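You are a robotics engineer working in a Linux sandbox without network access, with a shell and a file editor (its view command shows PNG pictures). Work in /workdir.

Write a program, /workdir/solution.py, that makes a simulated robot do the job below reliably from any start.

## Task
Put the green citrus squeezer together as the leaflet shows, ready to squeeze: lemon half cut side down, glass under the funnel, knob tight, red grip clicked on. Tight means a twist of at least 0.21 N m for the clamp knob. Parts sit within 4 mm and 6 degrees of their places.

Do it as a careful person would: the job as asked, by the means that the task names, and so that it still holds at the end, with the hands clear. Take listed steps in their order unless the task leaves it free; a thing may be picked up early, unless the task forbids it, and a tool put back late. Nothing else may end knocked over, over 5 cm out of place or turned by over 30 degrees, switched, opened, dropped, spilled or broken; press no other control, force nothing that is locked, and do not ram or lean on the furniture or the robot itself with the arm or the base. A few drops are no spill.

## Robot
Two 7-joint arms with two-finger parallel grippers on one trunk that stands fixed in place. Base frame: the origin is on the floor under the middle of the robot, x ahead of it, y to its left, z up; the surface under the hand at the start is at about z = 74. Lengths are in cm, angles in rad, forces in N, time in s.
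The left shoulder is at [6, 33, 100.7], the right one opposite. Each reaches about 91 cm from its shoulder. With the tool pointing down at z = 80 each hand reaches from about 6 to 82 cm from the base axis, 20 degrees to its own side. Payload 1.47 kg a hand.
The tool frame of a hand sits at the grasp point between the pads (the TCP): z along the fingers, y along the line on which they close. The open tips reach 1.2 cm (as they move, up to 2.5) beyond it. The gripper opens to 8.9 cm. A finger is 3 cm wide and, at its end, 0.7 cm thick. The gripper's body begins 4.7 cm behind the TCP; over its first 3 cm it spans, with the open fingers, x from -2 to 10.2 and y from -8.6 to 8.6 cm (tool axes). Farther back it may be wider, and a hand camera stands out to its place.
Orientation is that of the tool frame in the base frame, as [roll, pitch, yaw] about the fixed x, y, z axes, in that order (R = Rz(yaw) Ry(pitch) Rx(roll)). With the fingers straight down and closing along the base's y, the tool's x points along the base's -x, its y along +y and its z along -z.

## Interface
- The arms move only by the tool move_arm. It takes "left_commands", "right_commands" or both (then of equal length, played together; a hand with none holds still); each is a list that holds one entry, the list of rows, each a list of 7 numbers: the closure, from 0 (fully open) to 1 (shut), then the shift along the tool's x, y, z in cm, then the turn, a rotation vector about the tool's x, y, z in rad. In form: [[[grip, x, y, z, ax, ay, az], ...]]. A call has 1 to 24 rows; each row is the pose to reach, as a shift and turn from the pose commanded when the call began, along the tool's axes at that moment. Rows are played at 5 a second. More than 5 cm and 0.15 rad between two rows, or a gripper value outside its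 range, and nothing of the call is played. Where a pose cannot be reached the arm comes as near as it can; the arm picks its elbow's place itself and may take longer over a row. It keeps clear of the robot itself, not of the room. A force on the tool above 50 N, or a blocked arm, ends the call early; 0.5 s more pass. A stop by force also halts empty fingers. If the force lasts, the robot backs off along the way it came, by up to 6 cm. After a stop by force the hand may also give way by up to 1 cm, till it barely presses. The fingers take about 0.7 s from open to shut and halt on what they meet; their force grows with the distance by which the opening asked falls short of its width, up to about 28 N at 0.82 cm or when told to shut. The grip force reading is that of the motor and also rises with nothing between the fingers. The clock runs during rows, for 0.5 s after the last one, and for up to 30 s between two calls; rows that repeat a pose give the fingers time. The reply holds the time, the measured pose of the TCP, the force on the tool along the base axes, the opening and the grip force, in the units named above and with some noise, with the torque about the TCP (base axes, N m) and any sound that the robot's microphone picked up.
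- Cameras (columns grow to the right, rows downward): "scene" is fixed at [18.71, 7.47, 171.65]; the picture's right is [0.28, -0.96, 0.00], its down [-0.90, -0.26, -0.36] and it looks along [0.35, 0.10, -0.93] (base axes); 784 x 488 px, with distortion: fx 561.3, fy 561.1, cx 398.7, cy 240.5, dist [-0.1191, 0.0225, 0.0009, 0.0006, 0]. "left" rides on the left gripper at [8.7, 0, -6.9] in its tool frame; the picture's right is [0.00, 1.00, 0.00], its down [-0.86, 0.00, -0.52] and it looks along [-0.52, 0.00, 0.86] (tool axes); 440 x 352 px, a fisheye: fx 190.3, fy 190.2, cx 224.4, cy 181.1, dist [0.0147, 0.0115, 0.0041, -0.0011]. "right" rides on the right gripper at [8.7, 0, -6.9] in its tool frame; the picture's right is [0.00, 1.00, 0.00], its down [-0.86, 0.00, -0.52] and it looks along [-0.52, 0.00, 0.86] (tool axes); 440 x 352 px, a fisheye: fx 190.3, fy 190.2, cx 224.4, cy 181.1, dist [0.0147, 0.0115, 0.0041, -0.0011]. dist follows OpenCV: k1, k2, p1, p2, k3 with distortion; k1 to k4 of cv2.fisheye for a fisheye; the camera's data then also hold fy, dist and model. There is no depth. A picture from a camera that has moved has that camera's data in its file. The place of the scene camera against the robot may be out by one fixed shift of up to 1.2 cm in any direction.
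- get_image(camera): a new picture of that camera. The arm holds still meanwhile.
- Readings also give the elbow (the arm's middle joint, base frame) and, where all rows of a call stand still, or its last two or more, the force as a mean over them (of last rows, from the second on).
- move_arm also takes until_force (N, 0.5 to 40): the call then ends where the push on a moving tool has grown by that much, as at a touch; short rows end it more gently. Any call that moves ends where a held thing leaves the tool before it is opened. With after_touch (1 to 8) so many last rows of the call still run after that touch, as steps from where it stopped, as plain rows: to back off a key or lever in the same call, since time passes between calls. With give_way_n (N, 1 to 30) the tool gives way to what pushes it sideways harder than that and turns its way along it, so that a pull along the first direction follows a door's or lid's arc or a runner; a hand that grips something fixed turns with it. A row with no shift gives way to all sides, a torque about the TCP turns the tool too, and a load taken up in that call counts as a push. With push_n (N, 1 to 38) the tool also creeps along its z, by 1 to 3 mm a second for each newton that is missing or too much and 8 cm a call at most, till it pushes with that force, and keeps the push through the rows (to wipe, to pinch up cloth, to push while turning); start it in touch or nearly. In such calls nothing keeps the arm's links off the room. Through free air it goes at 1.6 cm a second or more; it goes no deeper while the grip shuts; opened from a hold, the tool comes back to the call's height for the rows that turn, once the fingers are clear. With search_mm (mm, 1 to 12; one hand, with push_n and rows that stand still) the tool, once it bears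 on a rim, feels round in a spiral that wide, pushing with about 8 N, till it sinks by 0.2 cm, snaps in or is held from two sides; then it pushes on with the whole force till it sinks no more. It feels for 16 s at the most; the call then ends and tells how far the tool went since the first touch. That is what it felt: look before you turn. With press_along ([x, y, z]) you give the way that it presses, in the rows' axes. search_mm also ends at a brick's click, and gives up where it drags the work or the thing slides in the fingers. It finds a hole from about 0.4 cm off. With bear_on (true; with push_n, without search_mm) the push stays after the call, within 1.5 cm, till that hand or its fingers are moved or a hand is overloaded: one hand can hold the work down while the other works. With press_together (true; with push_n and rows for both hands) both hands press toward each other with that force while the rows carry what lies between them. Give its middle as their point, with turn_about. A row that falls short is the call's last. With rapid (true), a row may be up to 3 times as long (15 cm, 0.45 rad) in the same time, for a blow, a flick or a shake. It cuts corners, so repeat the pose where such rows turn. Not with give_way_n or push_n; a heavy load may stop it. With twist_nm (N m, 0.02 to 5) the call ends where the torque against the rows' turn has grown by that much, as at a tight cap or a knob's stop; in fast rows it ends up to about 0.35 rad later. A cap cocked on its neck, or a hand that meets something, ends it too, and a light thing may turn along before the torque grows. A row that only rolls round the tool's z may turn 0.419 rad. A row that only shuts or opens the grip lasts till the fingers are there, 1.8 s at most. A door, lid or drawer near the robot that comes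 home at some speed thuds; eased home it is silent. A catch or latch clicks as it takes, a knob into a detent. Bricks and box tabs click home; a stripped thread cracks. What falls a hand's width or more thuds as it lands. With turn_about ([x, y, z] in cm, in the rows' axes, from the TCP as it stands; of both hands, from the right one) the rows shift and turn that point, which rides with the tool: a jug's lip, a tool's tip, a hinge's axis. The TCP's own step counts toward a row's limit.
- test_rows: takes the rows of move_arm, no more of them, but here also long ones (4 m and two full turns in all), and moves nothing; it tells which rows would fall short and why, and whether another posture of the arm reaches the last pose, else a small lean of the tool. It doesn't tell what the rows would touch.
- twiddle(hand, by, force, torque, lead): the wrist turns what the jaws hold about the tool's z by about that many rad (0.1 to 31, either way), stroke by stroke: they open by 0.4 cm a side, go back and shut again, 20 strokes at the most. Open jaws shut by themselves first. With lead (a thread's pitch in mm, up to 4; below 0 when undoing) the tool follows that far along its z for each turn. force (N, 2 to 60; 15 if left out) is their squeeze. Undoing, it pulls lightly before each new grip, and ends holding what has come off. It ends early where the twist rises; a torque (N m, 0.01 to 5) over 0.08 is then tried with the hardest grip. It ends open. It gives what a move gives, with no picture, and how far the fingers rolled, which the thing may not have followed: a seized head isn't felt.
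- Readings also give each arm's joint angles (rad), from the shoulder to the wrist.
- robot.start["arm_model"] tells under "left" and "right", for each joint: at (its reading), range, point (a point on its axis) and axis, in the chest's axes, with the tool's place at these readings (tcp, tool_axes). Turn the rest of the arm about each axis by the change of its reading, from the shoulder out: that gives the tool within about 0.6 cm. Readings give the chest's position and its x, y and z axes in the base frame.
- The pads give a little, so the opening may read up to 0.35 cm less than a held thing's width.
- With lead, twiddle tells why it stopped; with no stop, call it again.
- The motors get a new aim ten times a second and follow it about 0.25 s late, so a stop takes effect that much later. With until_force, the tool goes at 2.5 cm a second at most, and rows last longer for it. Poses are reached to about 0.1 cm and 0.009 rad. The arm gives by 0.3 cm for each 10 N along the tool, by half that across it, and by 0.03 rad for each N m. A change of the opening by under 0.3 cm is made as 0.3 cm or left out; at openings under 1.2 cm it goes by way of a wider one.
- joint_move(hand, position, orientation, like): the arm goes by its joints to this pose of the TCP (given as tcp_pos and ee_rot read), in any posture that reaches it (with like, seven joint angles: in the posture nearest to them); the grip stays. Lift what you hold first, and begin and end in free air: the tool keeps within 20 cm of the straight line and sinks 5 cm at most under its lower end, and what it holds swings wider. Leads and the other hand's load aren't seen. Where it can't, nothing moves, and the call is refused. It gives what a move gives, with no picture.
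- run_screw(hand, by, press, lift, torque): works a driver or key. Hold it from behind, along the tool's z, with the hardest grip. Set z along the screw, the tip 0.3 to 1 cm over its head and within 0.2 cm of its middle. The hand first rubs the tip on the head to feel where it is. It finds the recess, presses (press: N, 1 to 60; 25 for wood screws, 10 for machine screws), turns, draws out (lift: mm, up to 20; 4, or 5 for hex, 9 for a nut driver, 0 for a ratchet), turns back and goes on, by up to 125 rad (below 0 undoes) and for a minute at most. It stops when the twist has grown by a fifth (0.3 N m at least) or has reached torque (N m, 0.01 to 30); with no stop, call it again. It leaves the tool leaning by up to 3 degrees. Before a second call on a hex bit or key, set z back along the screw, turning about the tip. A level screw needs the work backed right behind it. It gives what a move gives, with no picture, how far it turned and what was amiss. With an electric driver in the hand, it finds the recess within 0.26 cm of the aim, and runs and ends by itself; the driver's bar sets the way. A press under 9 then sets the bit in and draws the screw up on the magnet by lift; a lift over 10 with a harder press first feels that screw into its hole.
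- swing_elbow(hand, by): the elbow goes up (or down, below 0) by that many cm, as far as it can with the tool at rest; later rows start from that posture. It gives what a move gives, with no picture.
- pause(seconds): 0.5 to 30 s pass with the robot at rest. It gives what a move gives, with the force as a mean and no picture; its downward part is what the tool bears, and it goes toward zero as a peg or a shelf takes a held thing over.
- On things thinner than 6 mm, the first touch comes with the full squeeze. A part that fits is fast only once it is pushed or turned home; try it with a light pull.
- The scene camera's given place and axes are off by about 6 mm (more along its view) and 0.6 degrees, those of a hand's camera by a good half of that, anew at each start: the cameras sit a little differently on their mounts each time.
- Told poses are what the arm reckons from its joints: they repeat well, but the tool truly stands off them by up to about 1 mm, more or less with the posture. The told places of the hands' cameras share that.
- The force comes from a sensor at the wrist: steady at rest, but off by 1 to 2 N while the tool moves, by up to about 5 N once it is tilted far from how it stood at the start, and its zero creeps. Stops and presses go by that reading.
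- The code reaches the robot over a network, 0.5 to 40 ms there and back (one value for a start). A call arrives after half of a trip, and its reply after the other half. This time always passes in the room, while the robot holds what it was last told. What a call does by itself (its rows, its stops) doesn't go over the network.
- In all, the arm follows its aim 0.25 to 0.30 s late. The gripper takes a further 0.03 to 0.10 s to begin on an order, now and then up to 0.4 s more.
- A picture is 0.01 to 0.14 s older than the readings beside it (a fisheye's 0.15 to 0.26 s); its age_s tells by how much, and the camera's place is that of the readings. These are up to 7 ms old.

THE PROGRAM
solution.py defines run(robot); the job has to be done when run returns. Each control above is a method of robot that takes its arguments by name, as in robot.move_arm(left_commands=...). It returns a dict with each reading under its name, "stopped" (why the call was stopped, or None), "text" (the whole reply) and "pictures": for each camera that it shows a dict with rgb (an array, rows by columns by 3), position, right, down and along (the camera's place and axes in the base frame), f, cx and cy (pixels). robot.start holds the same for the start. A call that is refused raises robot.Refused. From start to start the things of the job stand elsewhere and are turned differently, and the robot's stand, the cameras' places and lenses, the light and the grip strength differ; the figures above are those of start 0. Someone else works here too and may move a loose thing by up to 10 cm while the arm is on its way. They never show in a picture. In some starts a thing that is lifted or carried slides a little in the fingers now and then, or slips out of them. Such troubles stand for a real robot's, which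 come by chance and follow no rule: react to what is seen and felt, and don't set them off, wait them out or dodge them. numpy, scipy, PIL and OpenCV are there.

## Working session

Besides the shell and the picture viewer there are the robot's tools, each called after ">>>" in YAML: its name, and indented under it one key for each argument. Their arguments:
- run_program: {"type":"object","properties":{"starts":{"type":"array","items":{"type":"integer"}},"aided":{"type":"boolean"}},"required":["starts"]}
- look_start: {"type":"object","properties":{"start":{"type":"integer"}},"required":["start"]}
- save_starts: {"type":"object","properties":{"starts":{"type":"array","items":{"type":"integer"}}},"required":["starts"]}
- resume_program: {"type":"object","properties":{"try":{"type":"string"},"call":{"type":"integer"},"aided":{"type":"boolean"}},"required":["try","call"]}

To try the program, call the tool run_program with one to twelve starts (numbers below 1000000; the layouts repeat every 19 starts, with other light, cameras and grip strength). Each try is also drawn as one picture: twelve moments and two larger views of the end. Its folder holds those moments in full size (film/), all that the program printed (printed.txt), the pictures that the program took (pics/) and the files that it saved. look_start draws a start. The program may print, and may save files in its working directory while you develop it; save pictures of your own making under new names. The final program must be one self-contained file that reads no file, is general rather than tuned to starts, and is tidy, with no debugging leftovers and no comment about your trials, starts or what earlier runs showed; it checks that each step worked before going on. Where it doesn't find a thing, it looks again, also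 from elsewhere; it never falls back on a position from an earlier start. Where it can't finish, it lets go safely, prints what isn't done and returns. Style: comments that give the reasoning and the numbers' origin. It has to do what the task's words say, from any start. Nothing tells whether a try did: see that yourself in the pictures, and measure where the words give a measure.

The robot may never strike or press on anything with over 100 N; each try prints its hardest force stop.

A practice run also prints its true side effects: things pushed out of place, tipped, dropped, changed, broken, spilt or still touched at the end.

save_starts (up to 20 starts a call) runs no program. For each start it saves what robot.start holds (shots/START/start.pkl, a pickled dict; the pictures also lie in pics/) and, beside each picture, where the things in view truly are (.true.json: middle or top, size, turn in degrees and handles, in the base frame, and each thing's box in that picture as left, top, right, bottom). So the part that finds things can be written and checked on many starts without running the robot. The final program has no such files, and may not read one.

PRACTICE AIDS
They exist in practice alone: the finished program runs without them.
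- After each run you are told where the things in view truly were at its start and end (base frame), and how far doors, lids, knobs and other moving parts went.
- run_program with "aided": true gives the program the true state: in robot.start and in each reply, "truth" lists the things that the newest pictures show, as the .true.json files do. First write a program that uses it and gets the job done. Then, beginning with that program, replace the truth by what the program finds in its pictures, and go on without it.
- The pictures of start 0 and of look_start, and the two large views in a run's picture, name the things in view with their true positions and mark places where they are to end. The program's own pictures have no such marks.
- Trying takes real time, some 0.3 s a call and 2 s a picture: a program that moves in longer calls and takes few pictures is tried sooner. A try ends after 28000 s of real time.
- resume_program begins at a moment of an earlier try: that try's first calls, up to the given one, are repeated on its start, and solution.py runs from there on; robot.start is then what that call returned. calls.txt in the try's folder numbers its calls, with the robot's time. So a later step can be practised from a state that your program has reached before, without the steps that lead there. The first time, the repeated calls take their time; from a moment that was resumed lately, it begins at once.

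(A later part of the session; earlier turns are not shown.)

View /workdir/v/b.png

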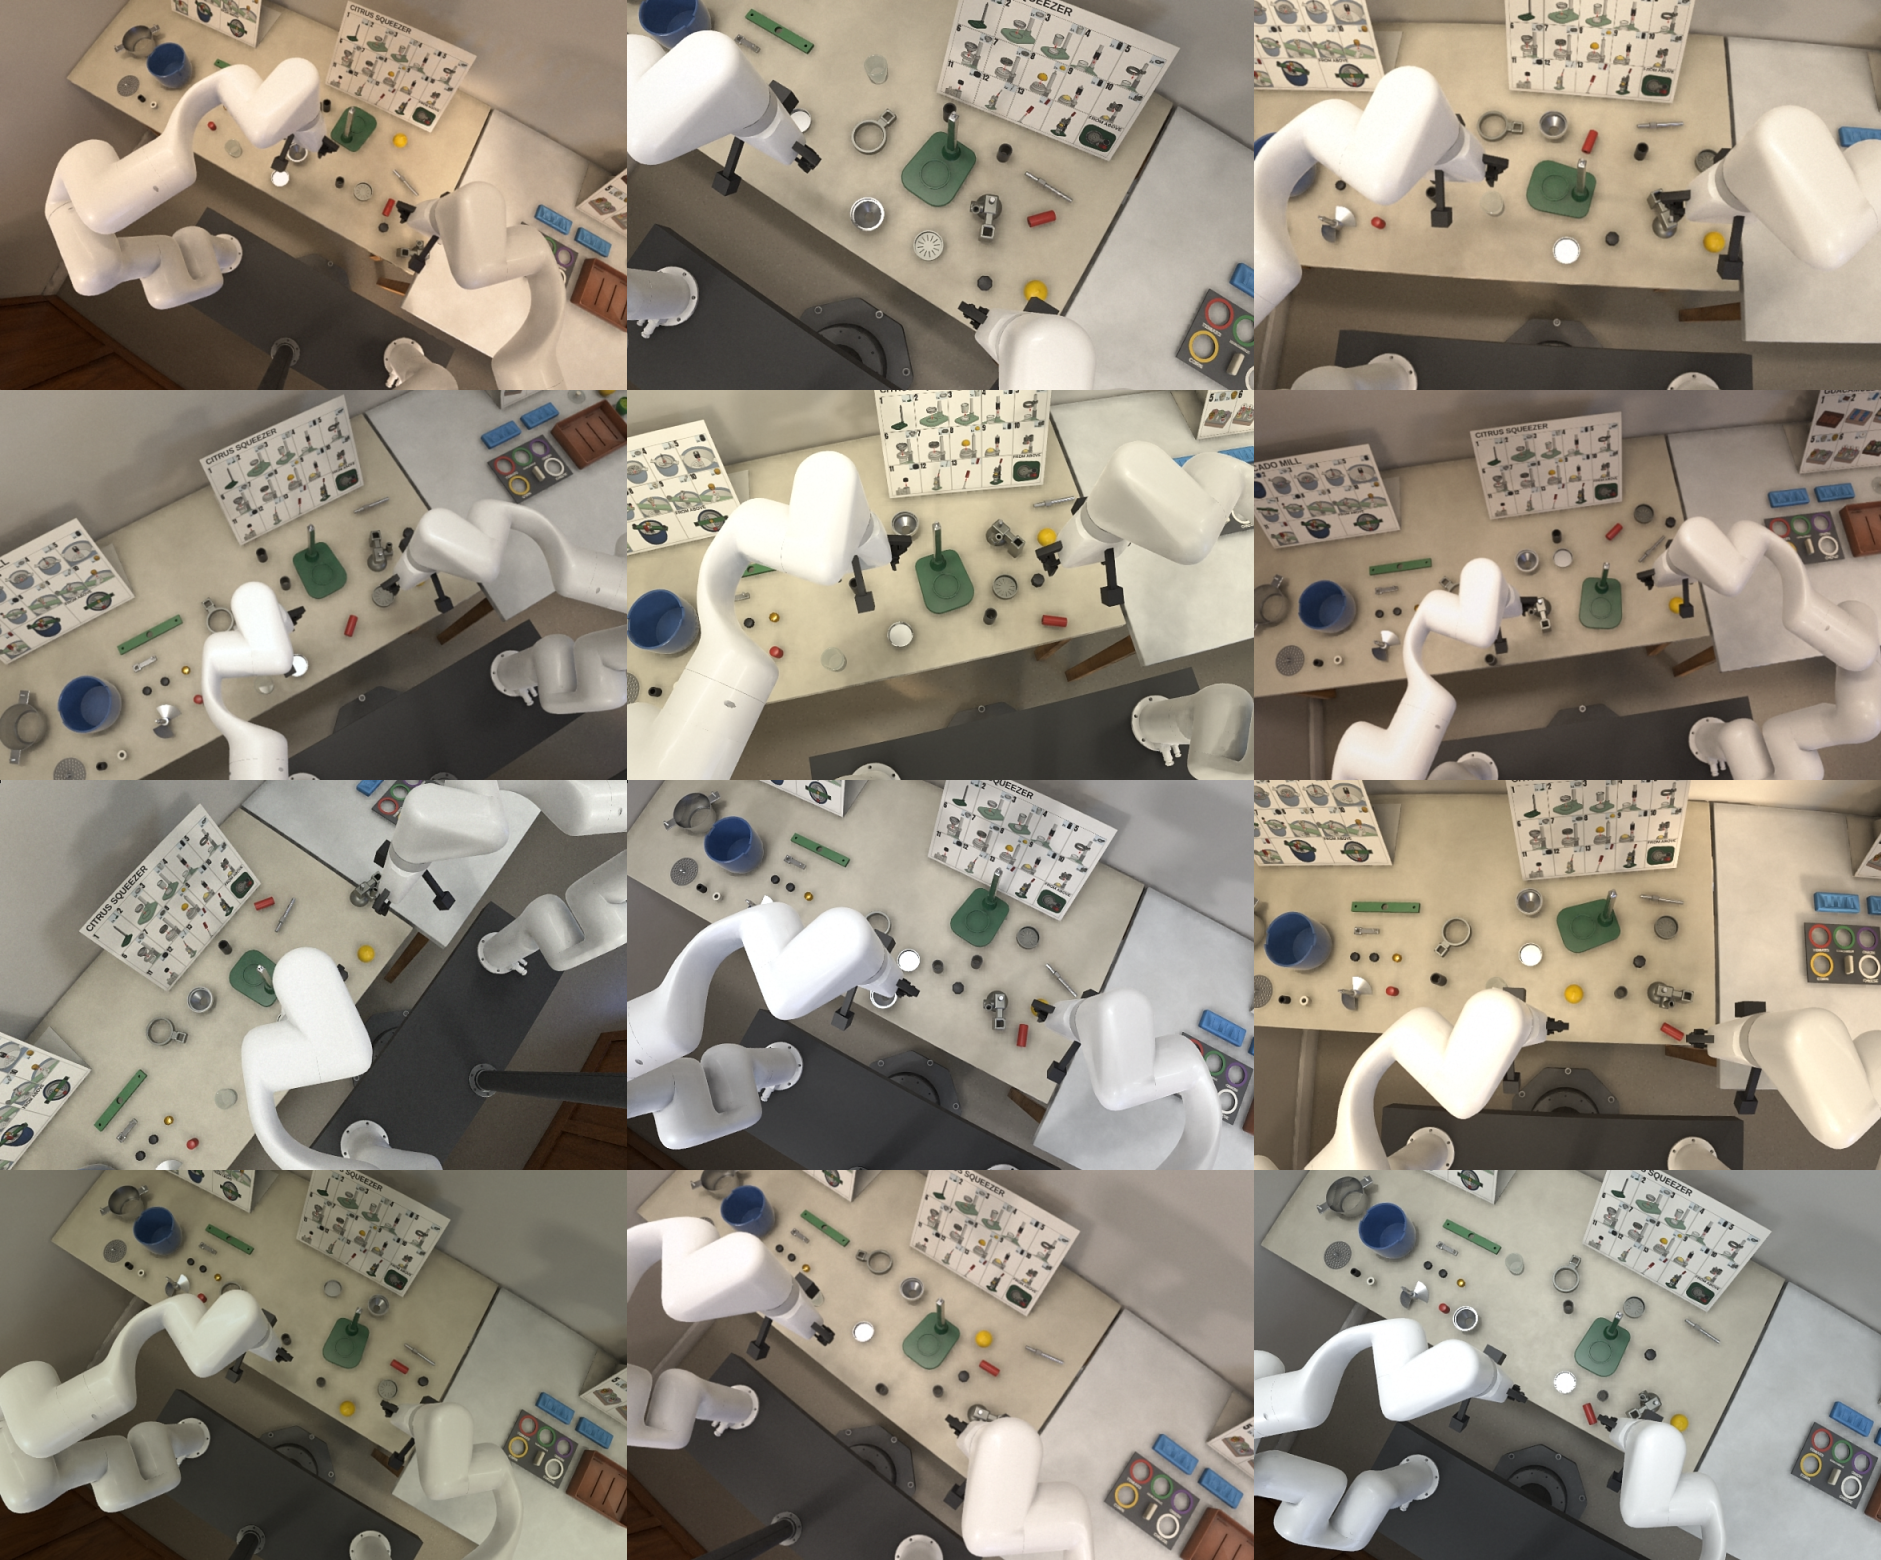

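```bash
cd /workdir; mkdir -p dev; cat > dev/lib0.py <<'E'
import numpy as np, time, pickle, os
from scipy.spatial.transform import Rotation as Rot
def rpy(e): return Rot.from_euler('xyz',e).as_matrix()
def down(yaw):
    # camera on the side opposite to direction yaw
    return Rot.from_euler('z',yaw).as_matrix()@np.diag([-1.,1,-1])
CAMP=np.array([8.7,0,-6.9]); 
CAMR=np.array([[0,1,0],[-0.856,0,-0.517],[-0.517,0,0.856]]).T
class A:
    def __init__(s,robot):
        s.r=robot; s.last=robot.start; s.g={'left':0.,'right':0.}; s.log=[]
    def pose(s,h): return np.array(s.last[h+'_tcp_pos'],float), rpy(s.last[h+'_ee_rot'])
    def go(s,h,p,R=None,grip=None,step=4.,turn=0.14,**kw):
        for it in range(6):
            p0,R0=s.pose(h)
            if R is None: R=R0
            if grip is not None: s.g[h]=grip
            d=R0.T@(np.array(p)-p0); w=Rot.from_matrix(R0.T@R).as_rotvec()
            n=int(max(1,np.ceil(np.linalg.norm(d)/step),np.ceil(np.linalg.norm(w)/turn)))
            rows=[[s.g[h],*map(float,d*k/n),*map(float,w*k/n)] for k in range(1,min(n,24)+1)]
            t=time.time()
            s.last=s.r.move_arm(**{h+'_commands':[rows]},**kw)
            p1,R1=s.pose(h)
            print(h,'go',np.round(p,2),'err',np.round(p1-p,2),round(np.linalg.norm(Rot.from_matrix(R1.T@R).as_rotvec()),3),s.last['stopped'],'t',s.last['clock'],round(time.time()-t,2),np.round(s.last[h+'_joint angles'],2))
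            if n<=24: break
        return s.last
    def pic(s,c,tag=''):
        t=time.time()
        r=s.r.get_image(camera=c)
        p=r['pictures'][c]
        s.log.append(dict(tag=tag,cam=c,pic=p,read={k:v for k,v in s.last.items() if k not in('pictures','arm_model')},truth=r.get('truth')))
        print('pic',len(s.log)-1,tag,round(time.time()-t,2))
        return r
    def look(s,h,target,yaw,pitch,dist):
        # camera looks at target; pitch = tool tilt forward (0: fingers down)
        R=down(yaw)@Rot.from_euler('y',-pitch).as_matrix()
        al=R@CAMR[:,2]
        c=np.array(target)-al*dist
        s.go(h,c-R@CAMP,R)
    def save(s): pickle.dump(s.log,open('log.pkl','wb'))
E
cat > dev/e1.py <<'E'
def run(robot):
    a=A(robot)
    print(os.getcwd(), os.path.exists('/workdir/dev'))
    T={t['name']:np.array(t['centre']) for t in robot.start['truth']}
    print(robot.start['truth'][0])
    r=a.go('right',[45,-10,104],down(0)); print(r.keys(), r['pictures'].keys()); print(r['text'])
    r=a.pic('right'); print(r.keys()); print(r['text'])
    a.go('left',[38,40,108],down(0))
    # leaflet
    for y in (2,12,22):
        a.go('right',[60,y,106],down(0)); a.go('right',[75,y,101],down(0)@Rot.from_euler('y',-0.35).as_matrix()); a.pic('right','leaf')
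    a.go('right',[55,0,106],down(0))
    for g in (0,0.25,0.5,0.75,1):
        a.go('right',[55,0,106],down(0),grip=g); a.last=robot.pause(seconds=0.5); print(g,a.last['right_finger_gap']); a.pic('right','grip')
    a.pic('scene')
    a.save()
E
cat dev/lib0.py dev/e1.py > solution.py
```

```text
(no output)
```

>>> run_program:
  starts: [0]
  aided: true

```text
start 0: the program ran to its end; ended at 22 s after 29 calls; force stops 0; side effects: none; picture: runs/003_start0/film.png
truly, at the start (base frame, cm): squeezer stand middle [57.6, 10.0, 85.8], turned -87.0 degrees; drip dish middle [40.8, 22.4, 74.7], turned 119.0 degrees; juice glass middle [38.8, 44.5, 76.8], turned 64.0 degrees; spacer sleeve middle [66.4, 32.8, 76.4], turned 38.0 degrees; spacer sleeve middle [49.8, 21.1, 76.4], turned -106.0 degrees; funnel bracket middle [52.4, 47.2, 74.9], turned 87.0 degrees; juice funnel middle [57.9, 34.1, 76.2], turned -44.0 degrees; round strainer middle [36.4, -17.1, 74.8], turned 117.0 degrees; small lemon half middle [45.3, -11.2, 75.7], turned 104.0 degrees; squeezer head middle [53.2, -2.5, 78.1], turned -95.0 degrees; lever rod middle [60.6, -15.5, 74.7], turned 69.0 degrees; clamp knob middle [40.6, 2.9, 75.0], turned 63.0 degrees; lever grip middle [66.3, -5.0, 75.2], turned 137.0 degrees
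truly, at the end (base frame, cm): squeezer stand middle [57.6, 10.0, 85.8], turned -87.0 degrees; drip dish middle [40.8, 22.4, 74.7], turned 119.0 degrees; juice glass middle [38.8, 44.5, 76.8], turned 64.0 degrees; spacer sleeve middle [66.4, 32.8, 76.4], turned 38.0 degrees; spacer sleeve middle [49.8, 21.1, 76.4], turned -106.0 degrees; funnel bracket middle [52.4, 47.2, 74.9], turned 87.0 degrees; juice funnel middle [57.9, 34.1, 76.2], turned -44.0 degrees; round strainer middle [36.4, -17.1, 74.8], turned 117.0 degrees; small lemon half middle [45.3, -11.2, 75.7], turned 104.0 degrees; squeezer head middle [53.2, -2.5, 78.1], turned -95.0 degrees; lever rod middle [60.6, -15.5, 74.7], turned 69.0 degrees; clamp knob middle [40.6, 2.9, 75.0], turned 63.0 degrees; lever grip middle [66.3, -5.0, 75.2], turned 137.0 degrees; crank knob middle [41.2, 60.5, 75.6], turned -90.0 degrees; crown nut middle [50.2, 60.5, 74.8], turned -90.0 degrees; citrus squeezer leaflet middle [85.2, 17.1, 87.3], turned -90.0 degrees
left_tcp_pos: [38.22, 26.11, 106.39]
left_ee_rot: [-3.142, 0.002, -3.14]
left_contact_force: [-0.2, 0.2, 0.1]
left_moment: [-0.02, -0.03, 0.0]
left_finger_gap: 8.88
left_gripper_force: 0.1
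left_joint angles: [1.415, -0.864, -0.778, 2.197, -0.567, 1.627, -2.332]
left_elbow: [6.61, 53.22, 122.6]
right_tcp_pos: [45.05, -10.04, 104.0]
right_ee_rot: [3.142, -0.002, -3.142]
right_contact_force: [0.5, -0.1, -0.3]
right_moment: [0.03, 0.06, 0.02]
right_finger_gap: 8.88
right_gripper_force: 0.1
right_joint angles: [0.74, -0.089, -0.199, 1.929, -0.017, 1.304, -2.595]
right_elbow: [8.6, -32.11, 130.3]
right joints allow a turn about the tool's z of: [5.585, -0.349]
chest position: [-0.01, 0.01, 100.7]
chest axes: [[1.0, 0.0, 0.0], [0.0, 1.0, 0.0], [0.0, 0.0, 1.0]]
pic 0  0.52
dict_keys(['stopped', 'text', 'taken', 'truth', 'pictures'])
taken
left go [ 38  40 108] err [ 0.01  0.02 -0.02] 0.006 None t 2.5 0.67 [ 1.24 -1.05 -0.8   2.13 -0.7   1.82 -2.59]
right go [ 60   2 106] err [-0.04  0.04  0.04] 0.003 None t 4.1 0.79 [ 0.64  0.76 -0.15  0.68  0.11  1.71 -2.6 ]
right go [ 75   2 101] err [-6.62 -0.04  2.06] 0.151 None t 5.2 0.69 [ 0.58  0.99 -0.17  0.41  0.05  1.57 -2.64]
pic 1 leaf 0.54
right go [ 60  12 106] err [ 7.92 -9.65 -2.81] 0.196 None t 6.0 0.41 [ 0.59  0.99 -0.17  0.41  0.05  1.58 -2.63]
right go [ 75  12 101] err [-6.98 -9.5   2.15] 0.151 None t 6.8 0.4 [ 0.59  0.99 -0.17  0.4   0.04  1.58 -2.63]
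pic 2 leaf 0.33
right go [ 60  22 106] err [  7.79 -19.23  -2.88] 0.197 None t 7.6 0.41 [ 0.6   0.99 -0.17  0.4   0.04  1.58 -2.62]
right go [ 75  22 101] err [ -7.21 -19.18   2.11] 0.153 None t 8.3 0.41 [ 0.6   0.99 -0.16  0.42  0.04  1.57 -2.62]
pic 3 leaf 0.33
right go [ 55   0 106] err [ 0.05 -0.01 -0.19] 0.004 None t 10.6 1.04 [ 0.65  0.42 -0.08  1.23  0.03  1.49 -2.57]
right go [ 55   0 106] err [-0.05  0.    0.19] 0.005 None t 12.1 0.93 [ 0.65  0.43 -0.08  1.21  0.04  1.52 -2.57]
0 8.88
pic 4 grip 0.38
right go [ 55   0 106] err [ 0.04 -0.    0.03] 0.003 None t 13.9 0.39 [ 0.65  0.42 -0.08  1.22  0.03  1.5  -2.57]
0.25 6.67
pic 5 grip 0.36
right go [ 55   0 106] err [-0.06 -0.03 -0.09] 0.003 None t 16.2 0.62 [ 0.65  0.42 -0.08  1.23  0.03  1.49 -2.57]
0.5 4.39
pic 6 grip 0.34
right go [ 55   0 106] err [0.04 0.01 0.06] 0.005 None t 18.1 0.44 [ 0.65  0.43 -0.08  1.2   0.04  1.52 -2.57]
0.75 2.21
pic 7 grip 0.35
right go [ 55   0 106] err [ 0.02  0.01 -0.03] 0.003 None t 20.4 0.7 [ 0.65  0.42 -0.08  1.22  0.03  1.5  -2.57]
1 0.0
pic 8 grip 0.55
pic 9  0.51
```

```bash
cd /workdir; ls -R runs/003_start0; head -12 runs/003_start0/printed.txt; cat runs/003_start0/calls.txt | head -8; python3 -c "
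import pickle,cv2,numpy as np
L=pickle.load(open('runs/003_start0/log.pkl','rb'))
ims=[cv2.resize(L[i]['pic']['rgb'][...,::-1],None,fx=2,fy=2,interpolation=cv2.INTER_CUBIC) for i in (1,4,6,8)]
cv2.imwrite('v/a.png',np.vstack([np.hstack(ims[:2]),np.hstack(ims[2:])]))
print(L[1]['truth'])
print({k:v for k,v in L[1]['pic'].items() if k!='rgb'}); print(L[1]['read'])
"
```

```text
runs/003_start0:
calls.txt
film
film.png
log.pkl
pics
printed.txt
solution.py

runs/003_start0/film:
00_0s.png
01_5s.png
02_5s.png
03_11s.png
04_11s.png
05_16s.png
06_16s.png
07_21s.png
08_21s.png
09_22s.png
10_22s.png
11_22s.png

runs/003_start0/pics:
000_left.json
000_left.png
000_right.json
000_right.png
000_scene.json
000_scene.png
002_right.json
002_right.png
007_right.json
007_right.png
010_right.json
010_right.png
013_right.json
013_right.png
018_right.json
018_right.png
021_right.json
021_right.png
025_right.json
025_right.png
028_right.json
028_right.png
032_right.json
032_right.png
033_scene.json
033_scene.png
/workdir/runs/003_start0 True
{'name': 'squeezer stand', 'centre': [57.6, 10.0, 85.8], 'size': [12.7, 15.4, 23.7], 'yaw': -87.0, 'tilt': 0, 'foot_top_z': [74.0, 97.7]}
right go [ 45 -10 104] err [ 0.05 -0.04  0.  ] 0.002 None t 1.1 0.57 [ 0.74 -0.09 -0.2   1.93 -0.02  1.3  -2.6 ]
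dict_keys(['stopped', 'text', 'clock', 'left_tcp_pos', 'left_ee_rot', 'left_contact_force', 'left_moment', 'left_finger_gap', 'left_gripper_force', 'left_joint angles', 'left_elbow', 'right_tcp_pos', 'right_ee_rot', 'right_contact_force', 'right_moment', 'right_finger_gap', 'right_gripper_force', 'right_joint angles', 'right_elbow', "right joints allow a turn about the tool's z of", 'chest position', 'chest axes', 'truth', 'pictures']) dict_keys([])
clock: 1.1
left_tcp_pos: [38.22, 26.11, 106.39]
left_ee_rot: [-3.142, 0.002, -3.14]
left_contact_force: [-0.2, 0.2, 0.1]
left_moment: [-0.02, -0.03, 0.0]
left_finger_gap: 8.88
left_gripper_force: 0.1
left_joint angles: [1.415, -0.864, -0.778, 2.197, -0.567, 1.627, -2.332]
1 1.1 s move_arm
2 1.1 s get_image
3 2.5 s move_arm
4 4.1 s move_arm
5 5.2 s move_arm
6 5.3 s get_image
7 6.0 s move_arm
8 6.8 s move_arm
[{'name': 'squeezer stand', 'centre': [57.6, 10.0, 85.8], 'size': [12.7, 15.4, 23.7], 'yaw': -87.0, 'tilt': 0, 'foot_top_z': [74.0, 97.7]}, {'name': 'drip dish', 'centre': [40.8, 22.4, 74.7], 'size': [6.0, 6.0, 1.4], 'yaw': 119.0, 'tilt': 0, 'foot_top_z': [74.0, 75.4]}, {'name': 'juice glass', 'centre': [38.8, 44.5, 76.8], 'size': [5.2, 5.1, 5.6], 'yaw': 64.0, 'tilt': 0, 'foot_top_z': [74.0, 79.6]}, {'name': 'spacer sleeve', 'centre': [66.4, 32.8, 76.4], 'size': [2.9, 2.9, 4.8], 'yaw': 38.0, 'tilt': 0, 'foot_top_z': [74.0, 78.8]}, {'name': 'spacer sleeve', 'centre': [49.8, 21.1, 76.4], 'size': [2.9, 2.9, 4.8], 'yaw': -106.0, 'tilt': 0, 'foot_top_z': [74.0, 78.8]}, {'name': 'funnel bracket', 'centre': [52.4, 47.2, 74.9], 'size': [7.8, 11.5, 1.8], 'yaw': 87.0, 'tilt': 0, 'foot_top_z': [74.0, 75.8]}, {'name': 'juice funnel', 'centre': [57.9, 34.1, 76.2], 'size': [7.0, 7.0, 4.4], 'yaw': -44.0, 'tilt': 0, 'foot_top_z': [74.0, 78.4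]}, {'name': 'round strainer', 'centre': [36.4, -17.1, 74.8], 'size': [6.2, 6.2, 1.7], 'yaw': 117.0, 'tilt': 0, 'foot_top_z': [74.0, 75.7]}, {'name': 'small lemon half', 'centre': [45.3, -11.2, 75.7], 'size': [5.0, 5.0, 3.3], 'yaw': 104.0, 'tilt': 0, 'foot_top_z': [74.0, 77.3]}, {'name': 'squeezer head', 'centre': [53.2, -2.5, 78.1], 'size': [7.0, 10.5, 8.2], 'yaw': -95.0, 'tilt': 0, 'foot_top_z': [74.0, 82.2]}, {'name': 'lever rod', 'centre': [60.6, -15.5, 74.7], 'size': [1.5, 1.7, 11.8], 'yaw': 69.0, 'tilt': 92, 'foot_top_z': [73.8, 75.7]}, {'name': 'clamp knob', 'centre': [40.6, 2.9, 75.0], 'size': [3.2, 3.2, 2.0], 'yaw': 63.0, 'tilt': 0, 'foot_top_z': [74.0, 76.0]}, {'name': 'lever grip', 'centre': [66.3, -5.0, 75.2], 'size': [2.4, 2.4, 5.8], 'yaw': 137.0, 'tilt': 90, 'foot_top_z': [74.0, 76.4]}, {'name': 'citrus squeezer leaflet', 'centre': [85.2, 17.1, 87.3], 'size': [42.0, 19.3, 26.5], 'yaw': -90.0, 'tilt': 0, 'foot_top_z': [74.0, 100.5]}, {'name': 'crank knob', 'centre': [41.2, 60.5, 75.6], 'size': [2.4, 2.4, 3.2], 'yaw': -90.0, 'tilt': 0, 'foot_top_z': [74.0, 77.2]}, {'name': 'crown nut', 'centre': [50.2, 60.5, 74.8], 'size': [2.3, 2.3, 1.6], 'yaw': -90.0, 'tilt': 0, 'foot_top_z': [74.0, 75.6]}]
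{'position': array([ 58.51,   1.91, 108.12]), 'right': array([-5.0e-04,  1.0e+00,  1.2e-03]), 'down': array([ 7.367e-01, -4.000e-04,  6.762e-01]), 'along': array([ 0.6762,  0.0012, -0.7367]), 'f': 190.3, 'cx': 224.4, 'cy': 181.1, 'fy': 190.2, 'dist': array([ 0.0147,  0.0115,  0.0041, -0.0011]), 'model': 'fisheye', 'age_s': 0.179}
{'stopped': None, 'text': "clock: 5.2\nleft_tcp_pos: [38.0, 40.0, 107.99]\nleft_ee_rot: [3.142, 0.002, -3.14]\nleft_contact_force: [0.1, 0.2, -0.3]\nleft_moment: [-0.04, 0.02, 0.0]\nleft_finger_gap: 8.88\nleft_gripper_force: 0.0\nleft_joint angles: [1.239, -1.049, -0.805, 2.128, -0.702, 1.819, -2.585]\nleft_elbow: [1.9, 56.51, 118.49]\nright_tcp_pos: [68.38, 1.96, 103.06]\nright_ee_rot: [3.14, 0.199, -3.14]\nright_contact_force: [-0.3, -0.3, -0.2]\nright_moment: [0.02, -0.08, -0.01]\nright_finger_gap: 8.88\nright_gripper_force: 0.0\nright_joint angles: [0.585, 0.99, -0.171, 0.412, 0.047, 1.569, -2.637]\nright_elbow: [29.3, -18.71, 112.5]\nright hand out of reach, approached as far as the arm can: row 3 (row 3: the arm is stretched; short by 3.1 cm and 0.07 rad)\nright joints allow a turn about the tool's z of: [5.76, -0.349]\nchest position: [-0.01, 0.01, 100.7]\nchest axes: [[1.0, 0.0, -0.0001], [0.0, 1.0, 0.0], [0.0001, 0.0, 1.0]]", 'clock': 5.2, 'left_tcp_pos': [38.0, 40.0, 107.99], 'left_ee_rot': [3.142, 0.002, -3.14], 'left_contact_force': [0.1, 0.2, -0.3], 'left_moment': [-0.04, 0.02, 0.0], 'left_finger_gap': 8.88, 'left_gripper_force': 0.0, 'left_joint angles': [1.239, -1.049, -0.805, 2.128, -0.702, 1.819, -2.585], 'left_elbow': [1.9, 56.51, 118.49], 'right_tcp_pos': [68.38, 1.96, 103.06], 'right_ee_rot': [3.14, 0.199, -3.14], 'right_contact_force': [-0.3, -0.3, -0.2], 'right_moment': [0.02, -0.08, -0.01], 'right_finger_gap': 8.88, 'right_gripper_force':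 0.0, 'right_joint angles': [0.585, 0.99, -0.171, 0.412, 0.047, 1.569, -2.637], 'right_elbow': [29.3, -18.71, 112.5], 'right hand out of reach, approached as far as the arm can': 'row 3 (row 3: the arm is stretched; short by 3.1 cm and 0.07 rad)', "right joints allow a turn about the tool's z of": [5.76, -0.349], 'chest position': [-0.01, 0.01, 100.7], 'chest axes': [[1.0, 0.0, -0.0001], [0.0, 1.0, 0.0], [0.0001, 0.0, 1.0]], 'truth': [{'name': 'squeezer stand', 'centre': [57.6, 10.0, 85.8], 'size': [12.7, 15.4, 23.7], 'yaw': -87.0, 'tilt': 0, 'foot_top_z': [74.0, 97.7]}, {'name': 'drip dish', 'centre': [40.8, 22.4, 74.7], 'size': [6.0, 6.0, 1.4], 'yaw': 119.0, 'tilt': 0, 'foot_top_z': [74.0, 75.4]}, {'name': 'juice glass', 'centre': [38.8, 44.5, 76.8], 'size': [5.2, 5.1, 5.6], 'yaw': 64.0, 'tilt': 0, 'foot_top_z': [74.0, 79.6]}, {'name': 'spacer sleeve', 'centre': [66.4, 32.8, 76.4], 'size': [2.9, 2.9, 4.8], 'yaw': 38.0, 'tilt': 0, 'foot_top_z': [74.0, 78.8]}, {'name': 'spacer sleeve', 'centre': [49.8, 21.1, 76.4], 'size': [2.9, 2.9, 4.8], 'yaw': -106.0, 'tilt': 0, 'foot_top_z': [74.0, 78.8]}, {'name': 'funnel bracket', 'centre': [52.4, 47.2, 74.9], 'size': [7.8, 11.5, 1.8], 'yaw': 87.0, 'tilt': 0, 'foot_top_z': [74.0, 75.8]}, {'name': 'juice funnel', 'centre': [57.9, 34.1, 76.2], 'size': [7.0, 7.0, 4.4], 'yaw': -44.0, 'tilt': 0, 'foot_top_z': [74.0, 78.4]}, {'name': 'round strainer', 'centre': [36.4, -17.1, 74.8], 'size': [6.2, 6.2, 1.7], 'yaw': 117.0, 'tilt': 0, 'foot_top_z': [74.0, 75.7]}, {'name': 'small lemon half', 'centre': [45.3, -11.2, 75.7], 'size': [5.0, 5.0, 3.3], 'yaw': 104.0, 'tilt': 0, 'foot_top_z': [74.0, 77.3]}, {'name': 'squeezer head', 'centre': [53.2, -2.5, 78.1], 'size': [7.0, 10.5, 8.2], 'yaw': -95.0, 'tilt': 0, 'foot_top_z': [74.0, 82.2]}, {'name':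 'lever rod', 'centre': [60.6, -15.5, 74.7], 'size': [1.5, 1.7, 11.8], 'yaw': 69.0, 'tilt': 92, 'foot_top_z': [73.8, 75.7]}, {'name': 'clamp knob', 'centre': [40.6, 2.9, 75.0], 'size': [3.2, 3.2, 2.0], 'yaw': 63.0, 'tilt': 0, 'foot_top_z': [74.0, 76.0]}, {'name': 'lever grip', 'centre': [66.3, -5.0, 75.2], 'size': [2.4, 2.4, 5.8], 'yaw': 137.0, 'tilt': 90, 'foot_top_z': [74.0, 76.4]}, {'name': 'citrus squeezer leaflet', 'centre': [85.2, 17.1, 87.3], 'size': [42.0, 19.3, 26.5], 'yaw': -90.0, 'tilt': 0, 'foot_top_z': [74.0, 100.5]}, {'name': 'crank knob', 'centre': [41.2, 60.5, 75.6], 'size': [2.4, 2.4, 3.2], 'yaw': -90.0, 'tilt': 0, 'foot_top_z': [74.0, 77.2]}, {'name': 'crown nut', 'centre': [50.2, 60.5, 74.8], 'size': [2.3, 2.3, 1.6], 'yaw': -90.0, 'tilt': 0, 'foot_top_z': [74.0, 75.6]}]}
```

View /workdir/v/a.png

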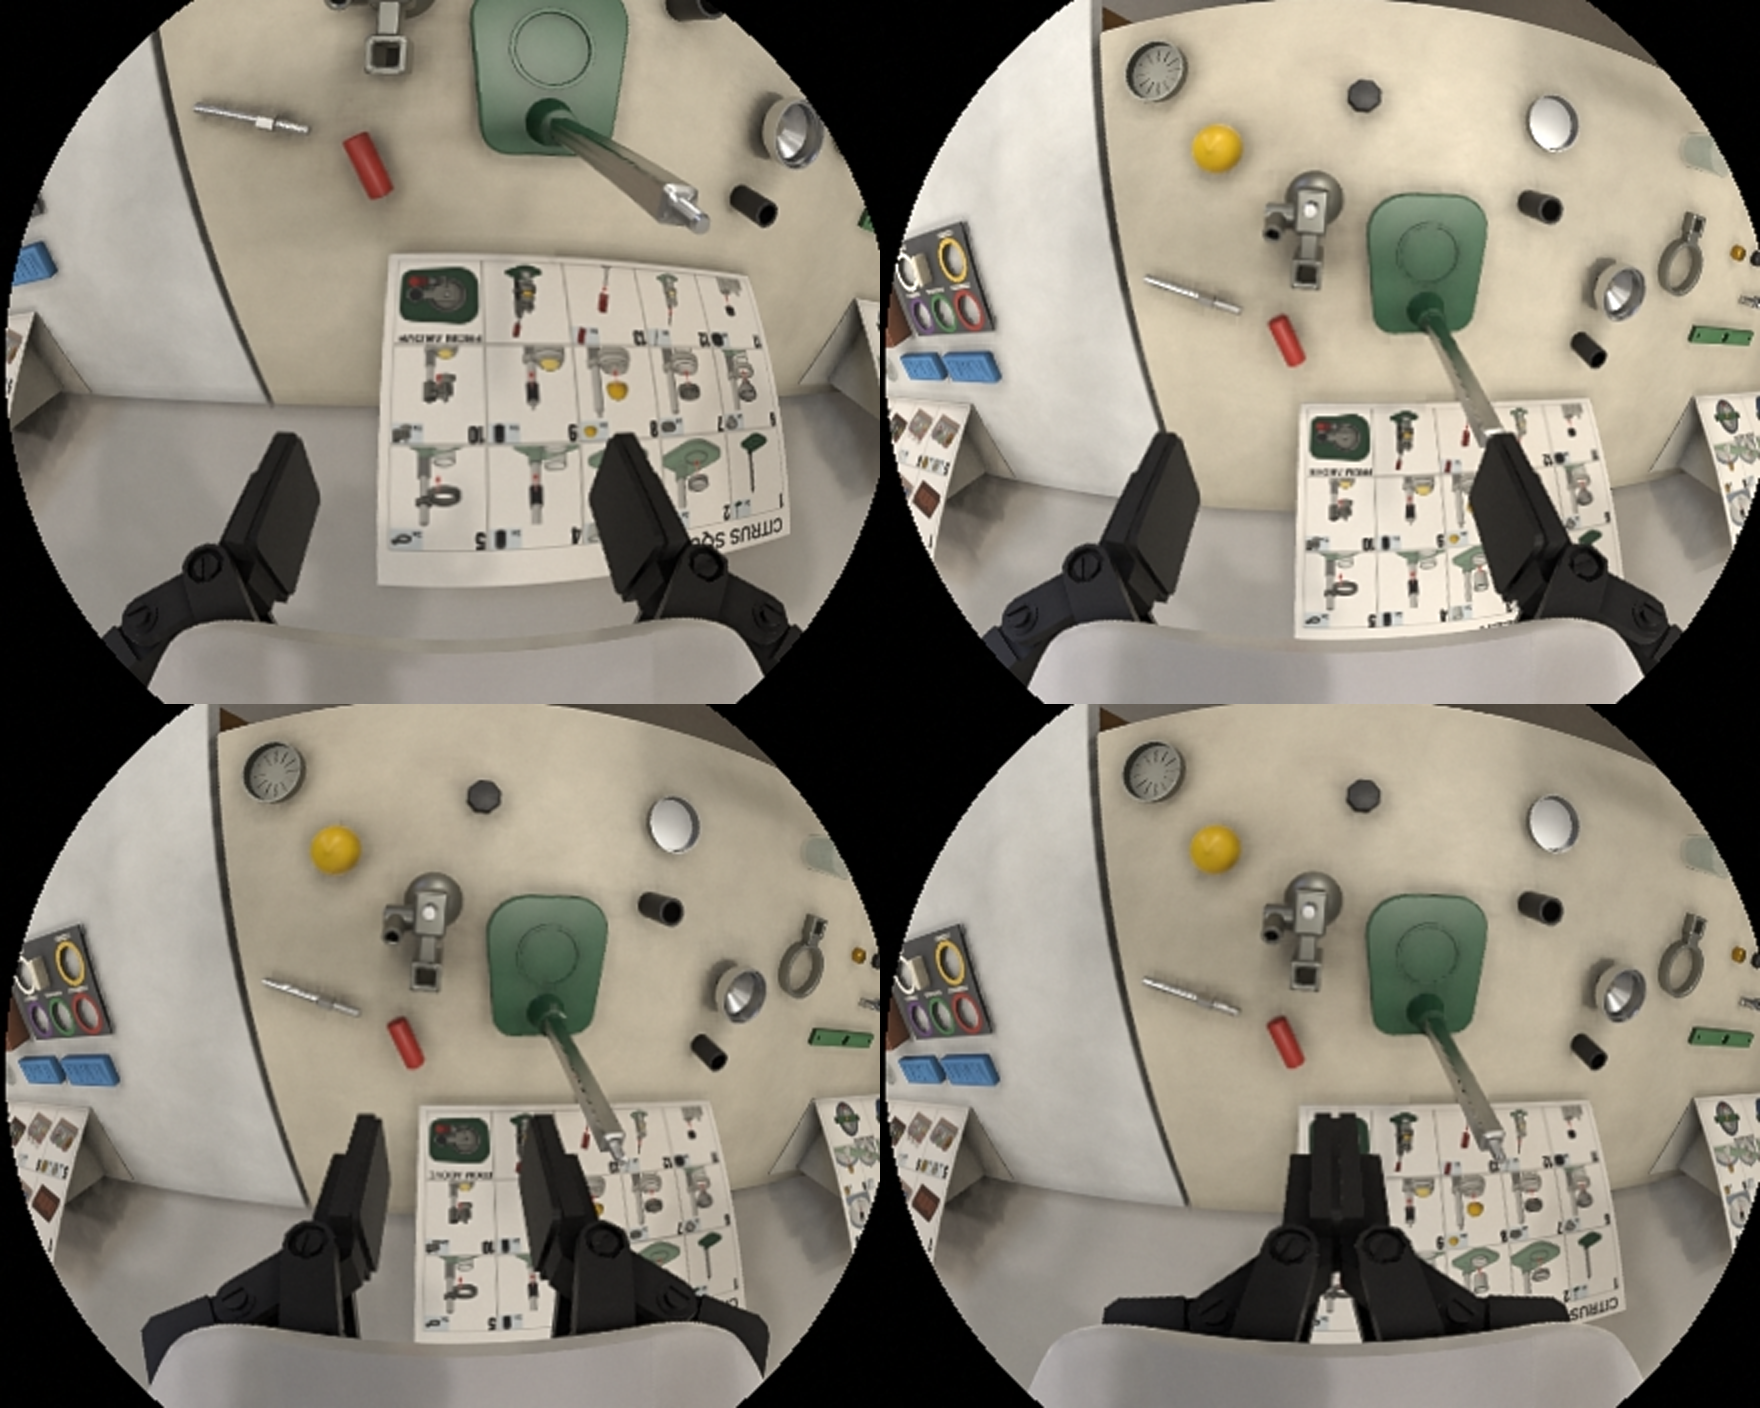

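```bash
cd /workdir; cat > dev/kin.py <<'E'
import numpy as np
from scipy.spatial.transform import Rotation as Rot
def rotv(w): return Rot.from_rotvec(w).as_matrix()
def rlog(R): return Rot.from_matrix(R).as_rotvec()
def skew(a): return np.array([[0,-a[2],a[1]],[a[2],0,-a[0]],[-a[1],a[0],0.]])
class Chain:
    def __init__(s,start,h):
        m=start['arm_model'][h]; c=np.array(start['chest position']); C=np.array(start['chest axes'])
        s.q0=np.array(m['at']); s.lo,s.hi=np.array(m['range']).T
        s.pt=np.array(m['point'])@C+c; s.ax=np.array(m['axis'])@C; s.ax/=np.linalg.norm(s.ax,axis=1)[:,None]
        s.tcp=np.array(m['tcp'])@C+c; s.R0=Rot.from_matrix((np.array(m['tool_axes'])@C).T).as_matrix()
        s.K=np.array([skew(a) for a in s.ax]); s.K2=s.K@s.K
    def fk(s,Q):
        d=Q-s.q0; n=len(Q)
        E=np.eye(3)+np.sin(d)[...,None,None]*s.K+(1-np.cos(d))[...,None,None]*s.K2
        R=np.tile(np.eye(3),(n,1,1)); t=np.zeros((n,3)); P=np.empty((n,7,3)); A=np.empty((n,7,3))
        for j in range(7):
            P[:,j]=R@s.pt[j]+t; A[:,j]=R@s.ax[j]
            R=R@E[:,j]; t=P[:,j]-R@s.pt[j]
        return P,A,R@s.tcp+t,R@s.R0
    def ik(s,Q,p,R,it=30):
        Q=Q.copy(); W=20.
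        for k in range(it):
            P,A,p1,R1=s.fk(Q)
            e=np.concatenate([p-p1,W*rlog(R@R1.transpose(0,2,1))],1)
            J=np.concatenate([np.cross(A,p1[:,None]-P),W*A],2).transpose(0,2,1)
            m=np.minimum(Q-s.lo,s.hi-Q); w=np.clip(m/0.3,0.02,1)
            Jw=J*w[:,None,:]
            dq=(Jw.transpose(0,2,1)@np.linalg.solve(Jw@J.transpose(0,2,1)+2.*np.eye(6),e[...,None]))[...,0]
            dq*=np.minimum(1,0.3/(np.abs(dq).max(1)+1e-9))[:,None]
            Q=np.clip(Q+dq,s.lo+0.02,s.hi-0.02)
        P,A,p1,R1=s.fk(Q)
        e=np.concatenate([p-p1,W*rlog(R@R1.transpose(0,2,1))],1)
        return Q,np.linalg.norm(e,axis=1)
def tipz(gap): return -2.99+np.sqrt(30.25-(gap/2-0.9)**2)
def hand_spheres(gap):
    S=[]; t=tipz(gap)
    for sg in (-1,1):
        for x in (-1,0,1):
            for z in (0.45,1.3,2.3): S.append((x,sg*(gap/2+0.45),t-z,0.55))
        for x in (-.6,.6):
            S.append((x,sg*(gap/2+0.9),t-3.6,1.1)); S.append((x,sg*(gap/2+1.8),t-5.4,1.5))
        S.append((0,sg*(gap/4+3.4),-6.8,2.1)); S.append((0,sg*2.8,-6.7,2.2)); S.append((0,sg*2.6,-9.5,3.2))
    S+=[(0,0,-6.7,2.2),(0,0,-11.5,4.0),(0,0,-15,4.3),(0,0,-19,4.5),(0,0,-24,4.8),(8.9,0,-7.6,2.1),(7,0,-10.3,1.4),(5,0,-12.8,1.5)]
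    return np.array(S)
def body(ch,Q,gap):
    P,A,p,R=ch.fk(Q); H=hand_spheres(gap)
    C=[p[:,None]+H[:,:3]@R.transpose(0,2,1)]; r=[H[:,3]]
    f=np.array([0,.2,.4,.6,.8,1.])[:,None]
    C.append(P[:,4,None]*(1-f)+P[:,3,None]*f); r.append(np.array([6.5,6,6,6.5,7,7.5]))
    return np.concatenate(C,1),np.concatenate(r)
def clear(C,r,cyl,wallx):
    d=np.hypot(C[...,None,0]-cyl[:,0],C[...,None,1]-cyl[:,1])-cyl[:,2]; z=C[...,None,2]-cyl[:,3]
    s=np.hypot(np.maximum(d,0),np.maximum(z,0))+np.minimum(np.maximum(d,z),0)
    s=np.minimum(s.min(-1),C[...,2]-74)
    s=np.minimum(s,(wallx+0.36*(C[...,2]-74)-C[...,0])*0.94)
    return (s-r).min(-1)
E
cat > dev/lib1.py <<'E'
import sys; sys.path.insert(0,'/workdir/dev')
from kin import *
from lib0 import *
class B(A):
    def __init__(s,robot):
        A.__init__(s,robot); s.ch={h:Chain(robot.start,h) for h in('left','right')}; s.wallx=75.
    def obst(s,T):
        c=[]
        for t in T:
            x,y,z=t['centre']; a=np.radians(t['yaw']); u=np.array([-np.sin(a),np.cos(a)])
            if 'leaflet' in t['name']: s.wallx=x-9.7; continue
            if t['name']=='squeezer stand':
                c.append((x,y,8,75.5)); c.append((x+4.3*u[0],y+4.3*u[1],2,98))
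            else: c.append((x,y,max(t['size'][:2] if t['tilt']<45 else t['size'])/2,t['foot_top_z'][1]))
        s.cyl=np.array(c)
    def line(s,p0,R0,p1,R1):
        w=rlog(R1@R0.T); n=int(max(1,np.ceil(np.linalg.norm(p1-p0)/3),np.ceil(np.linalg.norm(w)/.14)))
        return [(p0+(p1-p0)*k/n,rotv(w*k/n)@R0) for k in range(1,n+1)]
    def check(s,h,way,gap=8.9):
        q=np.array([s.last[h+'_joint angles']]); p,R=s.pose(h); m=99
        for p1,R1 in way:
            for pp,RR in s.line(p,R,p1,R1):
                q,e=s.ch[h].ik(q,pp[None],RR[None],6)
                if e[0]>.3: return -9
                m=min(m,clear(*body(s.ch[h],q,gap),s.cyl,s.wallx)[0])
                if m<0: return m
            p,R=p1,R1
        s.qp=q[0]
        return m
    def safe(s,h,p,R,m=.8):
        p0,R0=s.pose(h); p=np.array(p,float)
        for z in (0,88,94,102,106):
            way=[(np.r_[p0[:2],max(z,p0[2])],R0),(np.r_[p[:2],max(z,p[2])],R),(p,R)] if z else [(p,R)]
            if s.check(h,way)>m:
                for a,b in way: s.go(h,a,b)
                print('   pred',np.round(s.qp,2))
                return True
        print('no way',h,np.round(p,1)); return False
    def view(s,h,target,yaw,pitch,dist,off=0.,tag=''):
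        R=down(yaw)@Rot.from_euler('y',pitch).as_matrix()
        al=R@(CAMR[:,2]*np.cos(off)-CAMR[:,1]*np.sin(off))
        if s.safe(h,np.array(target)-al*dist-R@CAMP,R):
            s.last=s.r.pause(seconds=0.5); s.pic(h,tag)
E
python3 - <<'E'
import sys; sys.path.insert(0,'/workdir/dev')
from kin import *; from lib0 import *
import pickle
st=pickle.load(open('/workdir/shots/0/start.pkl','rb'))
L=pickle.load(open('/workdir/runs/003_start0/log.pkl','rb'))
ch=Chain(st,'right')
for i in (0,1,4):
    r=L[i]['read']; P,A_,p,R=ch.fk(np.array([r['right_joint angles']])); print(p,r['right_tcp_pos'],rlog(R[0].T@rpy(r['right_ee_rot'])),P[0,3],r['right_elbow'])
print((down(0)@Rot.from_euler('y',0.5).as_matrix())[:,2])
E
```

```text
[[ 44.97471824 -10.02517448 103.93904605]] [45.05, -10.04, 104.0] [-6.05920248e-04 -2.04349533e-03  1.87413825e-05] [  8.53803867 -32.05557813 130.33690657] [8.6, -32.11, 130.3]
[[ 68.33034764   2.02407185 103.08187082]] [68.38, 1.96, 103.06] [-0.0012357   0.00192569  0.00112048] [ 29.25602832 -18.64140025 112.45184245] [29.3, -18.71, 112.5]
[[ 5.50006644e+01 -3.93803186e-02  1.06165365e+02]] [54.95, 0.0, 106.15] [ 0.0002107   0.00116672 -0.00096912] [ 19.71522072 -23.10655535 125.18302317] [19.68, -23.1, 125.2]
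[-0.47942554  0.         -0.87758256]
```

```bash
cd /workdir; sed -i "s/R=down(yaw)@Rot.from_euler('y',pitch)/R=down(yaw)@Rot.from_euler('y',-pitch)/" dev/lib1.py; cat > dev/e2.py <<'E'
def run(robot):
    a=B(robot); a.obst(robot.start['truth'])
    T={t['name']:np.array(t['centre']) for t in robot.start['truth']}
    a.go('left',[30,50,108],down(0))
    for h,sg,names in (('right',-1,['round strainer','small lemon half','clamp knob','squeezer head','lever grip','lever rod']),('left',1,['drip dish','spacer sleeve','juice glass','funnel bracket','juice funnel'])):
        ys=[0,.8,1.57,2.36,3.14,3.9,4.7]
        for n in names:
            c=T[n]
            for k,y in enumerate(ys):
                d=14 if 'head' in n else 11.5
                if k%2==0: a.view(h,c,sg*y,0.,d,0.3,n)
                else: a.view(h,c,sg*y,0.55,d+1,0.25,n)
            ys=ys[::-1]
        if h=='right':
            a.safe(h,[45,-10,104],down(0))
            for y in (0,-.8,-1.5):
                a.view(h,[54,10,75],y,0,15,0.3,'stand')
            for y,p in ((0,0),(0,0.5),(0.5,0.9),(-0.7,.5),(-1.5,0),(0.4,0.5)):
                a.view(h,[61.9,10.2,96.5],y,p,11,0.2,'top')
            a.safe(h,[35,-30,106],down(0))
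    for y,p in ((0,0),(0,0.5),(-0.5,0.9),(0.7,.5),(1.5,0),(-0.4,0.5)):
        a.view(h,[61.9,10.2,96.5],y,p,11,0.2,'top')
    a.save()
E
cat dev/lib1.py dev/e2.py > solution.py
```

```text
(no output)
```

>>> run_program:
  starts: [0]
  aided: true

```text
start 0: the program ran to its end; ended at 268 s after 234 calls; force stops 0; side effects: none; picture: runs/004_start0/film.png
truly, at the start (base frame, cm): squeezer stand middle [57.6, 10.0, 85.8], turned -87.0 degrees; drip dish middle [40.8, 22.4, 74.7], turned 119.0 degrees; juice glass middle [38.8, 44.5, 76.8], turned 64.0 degrees; spacer sleeve middle [66.4, 32.8, 76.4], turned 38.0 degrees; spacer sleeve middle [49.8, 21.1, 76.4], turned -106.0 degrees; funnel bracket middle [52.4, 47.2, 74.9], turned 87.0 degrees; juice funnel middle [57.9, 34.1, 76.2], turned -44.0 degrees; round strainer middle [36.4, -17.1, 74.8], turned 117.0 degrees; small lemon half middle [45.3, -11.2, 75.7], turned 104.0 degrees; squeezer head middle [53.2, -2.5, 78.1], turned -95.0 degrees; lever rod middle [60.6, -15.5, 74.7], turned 69.0 degrees; clamp knob middle [40.6, 2.9, 75.0], turned 63.0 degrees; lever grip middle [66.3, -5.0, 75.2], turned 137.0 degrees
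truly, at the end (base frame, cm): squeezer stand middle [57.6, 10.0, 85.8], turned -87.0 degrees; drip dish middle [40.8, 22.4, 74.7], turned 119.0 degrees; juice glass middle [38.8, 44.5, 76.8], turned 64.0 degrees; spacer sleeve middle [66.4, 32.8, 76.4], turned 38.0 degrees; spacer sleeve middle [49.8, 21.1, 76.4], turned -106.0 degrees; funnel bracket middle [52.4, 47.2, 74.9], turned 87.0 degrees; juice funnel middle [57.9, 34.1, 76.2], turned -44.0 degrees; round strainer middle [36.4, -17.1, 74.8], turned 117.0 degrees; small lemon half middle [45.3, -11.2, 75.7], turned 104.0 degrees; squeezer head middle [53.2, -2.5, 78.1], turned -95.0 degrees; lever rod middle [60.6, -15.5, 74.7], turned 69.0 degrees; clamp knob middle [40.6, 2.9, 75.0], turned 63.0 degrees; lever grip middle [66.3, -5.0, 75.2], turned 137.0 degrees; citrus squeezer leaflet middle [85.2, 17.1, 87.3], turned -90.0 degrees
5 -0.8   0.02 -1.81]
   pred [ 0.58  0.31 -0.93  2.45 -0.85  0.03 -1.76]
pic 61 funnel bracket 0.36
left go [58.33 47.2  79.16] err [-0.06 -0.12  0.09] 0.006 None t 236.4 1.08 [-0.9   0.6   0.7   1.92 -0.53  0.82 -3.05]
   pred [-0.93  0.62  0.73  1.91 -0.56  0.82 -3.03]
pic 62 funnel bracket 0.39
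left go [58.28 47.17 88.  ] err [-0.06  0.02  0.02] 0.001 None t 238.7 0.67 [-1.11  0.53  0.98  1.85 -0.52  1.04 -3.05]
left go [63.83 34.1  88.  ] err [ 0.01 -0.02  0.05] 0.005 None t 240.1 0.84 [-0.76  0.65  0.93  1.68 -0.57  1.1  -2.81]
left go [63.83 34.1  80.46] err [-0.04  0.02  0.03] 0.005 None t 241.1 0.54 [-0.71  0.75  0.83  1.73 -0.66  0.96 -2.75]
   pred [-0.65  0.72  0.76  1.74 -0.6   0.94 -2.79]
pic 63 juice funnel 0.4
left go [59.08 35.31 83.18] err [-0.05 -0.06 -0.07] 0.006 None t 244.9 1.55 [-0.46  0.3   0.51  2.22 -1.19  0.59 -1.33]
   pred [-0.46  0.31  0.52  2.22 -1.19  0.58 -1.33]
pic 64 juice funnel 0.55
left go [57.9  40.03 80.46] err [ 0.04 -0.02  0.01] 0.003 None t 248.7 1.45 [-0.73  0.49  0.63  2.   -0.41  0.78 -1.42]
   pred [-0.7   0.48  0.61  2.   -0.39  0.77 -1.44]
pic 65 juice funnel 0.42
left go [56.7  35.29 83.18] err [-0.04 -0.01  0.1 ] 0.004 None t 251.7 1.13 [-0.19  0.65  0.38  1.57 -0.53  1.47 -0.41]
   pred [-0.19  0.66  0.39  1.57 -0.54  1.47 -0.41]
pic 66 juice funnel 0.4
left go [51.97 34.11 80.46] err [0.02 0.06 0.06] 0.004 None t 254.8 1.12 [-0.41  0.25  0.38  2.27 -0.15  0.65  0.08]
   pred [-0.42  0.25  0.4   2.27 -0.16  0.65  0.09]
pic 67 juice funnel 0.41
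left go [56.67 32.94 83.18] err [0.03 0.   0.02] 0.002 None t 257.8 1.13 [-0.4   0.66  0.33  1.56  0.13  1.4   0.62]
   pred [-0.38  0.65  0.31  1.56  0.15  1.39  0.61]
pic 68 juice funnel 0.58
left go [57.83 28.17 80.46] err [-0.01 -0.1   0.02] 0.003 None t 261.0 1.1 [-0.02  0.39  0.12  2.03 -0.06  0.72  1.7 ]
   pred [-0.03  0.4   0.13  2.03 -0.07  0.72  1.7 ]
pic 69 juice funnel 0.41
no way left [ 66.9  10.2 100. ]
no way left [ 64.6  10.2 101.9]
left go [57.82 28.08 88.  ] err [-0.07  0.   -0.09] 0.0 None t 263.3 0.64 [-0.02  0.26  0.12  1.97 -0.04  0.91  1.68]
left go [ 62.25  10.01 102.56] err [ 0.14  0.   -0.05] 0.003 None t 266.1 1.44 [ 0.14  0.06  0.35  2.19  0.92 -0.    2.2 ]
left go [ 62.25  10.01 102.56] err [ 0.03 -0.01  0.06] 0.002 None t 266.9 0.4 [ 0.14  0.05  0.34  2.2   0.91 -0.    2.21]
   pred [ 0.12  0.05  0.37  2.2   0.92 -0.    2.2 ]
pic 70 top 0.59
no way left [ 64.   12.  101.9]
no way left [ 62.3  15.2 100. ]
no way left [ 64.4   9.1 101.9]
```

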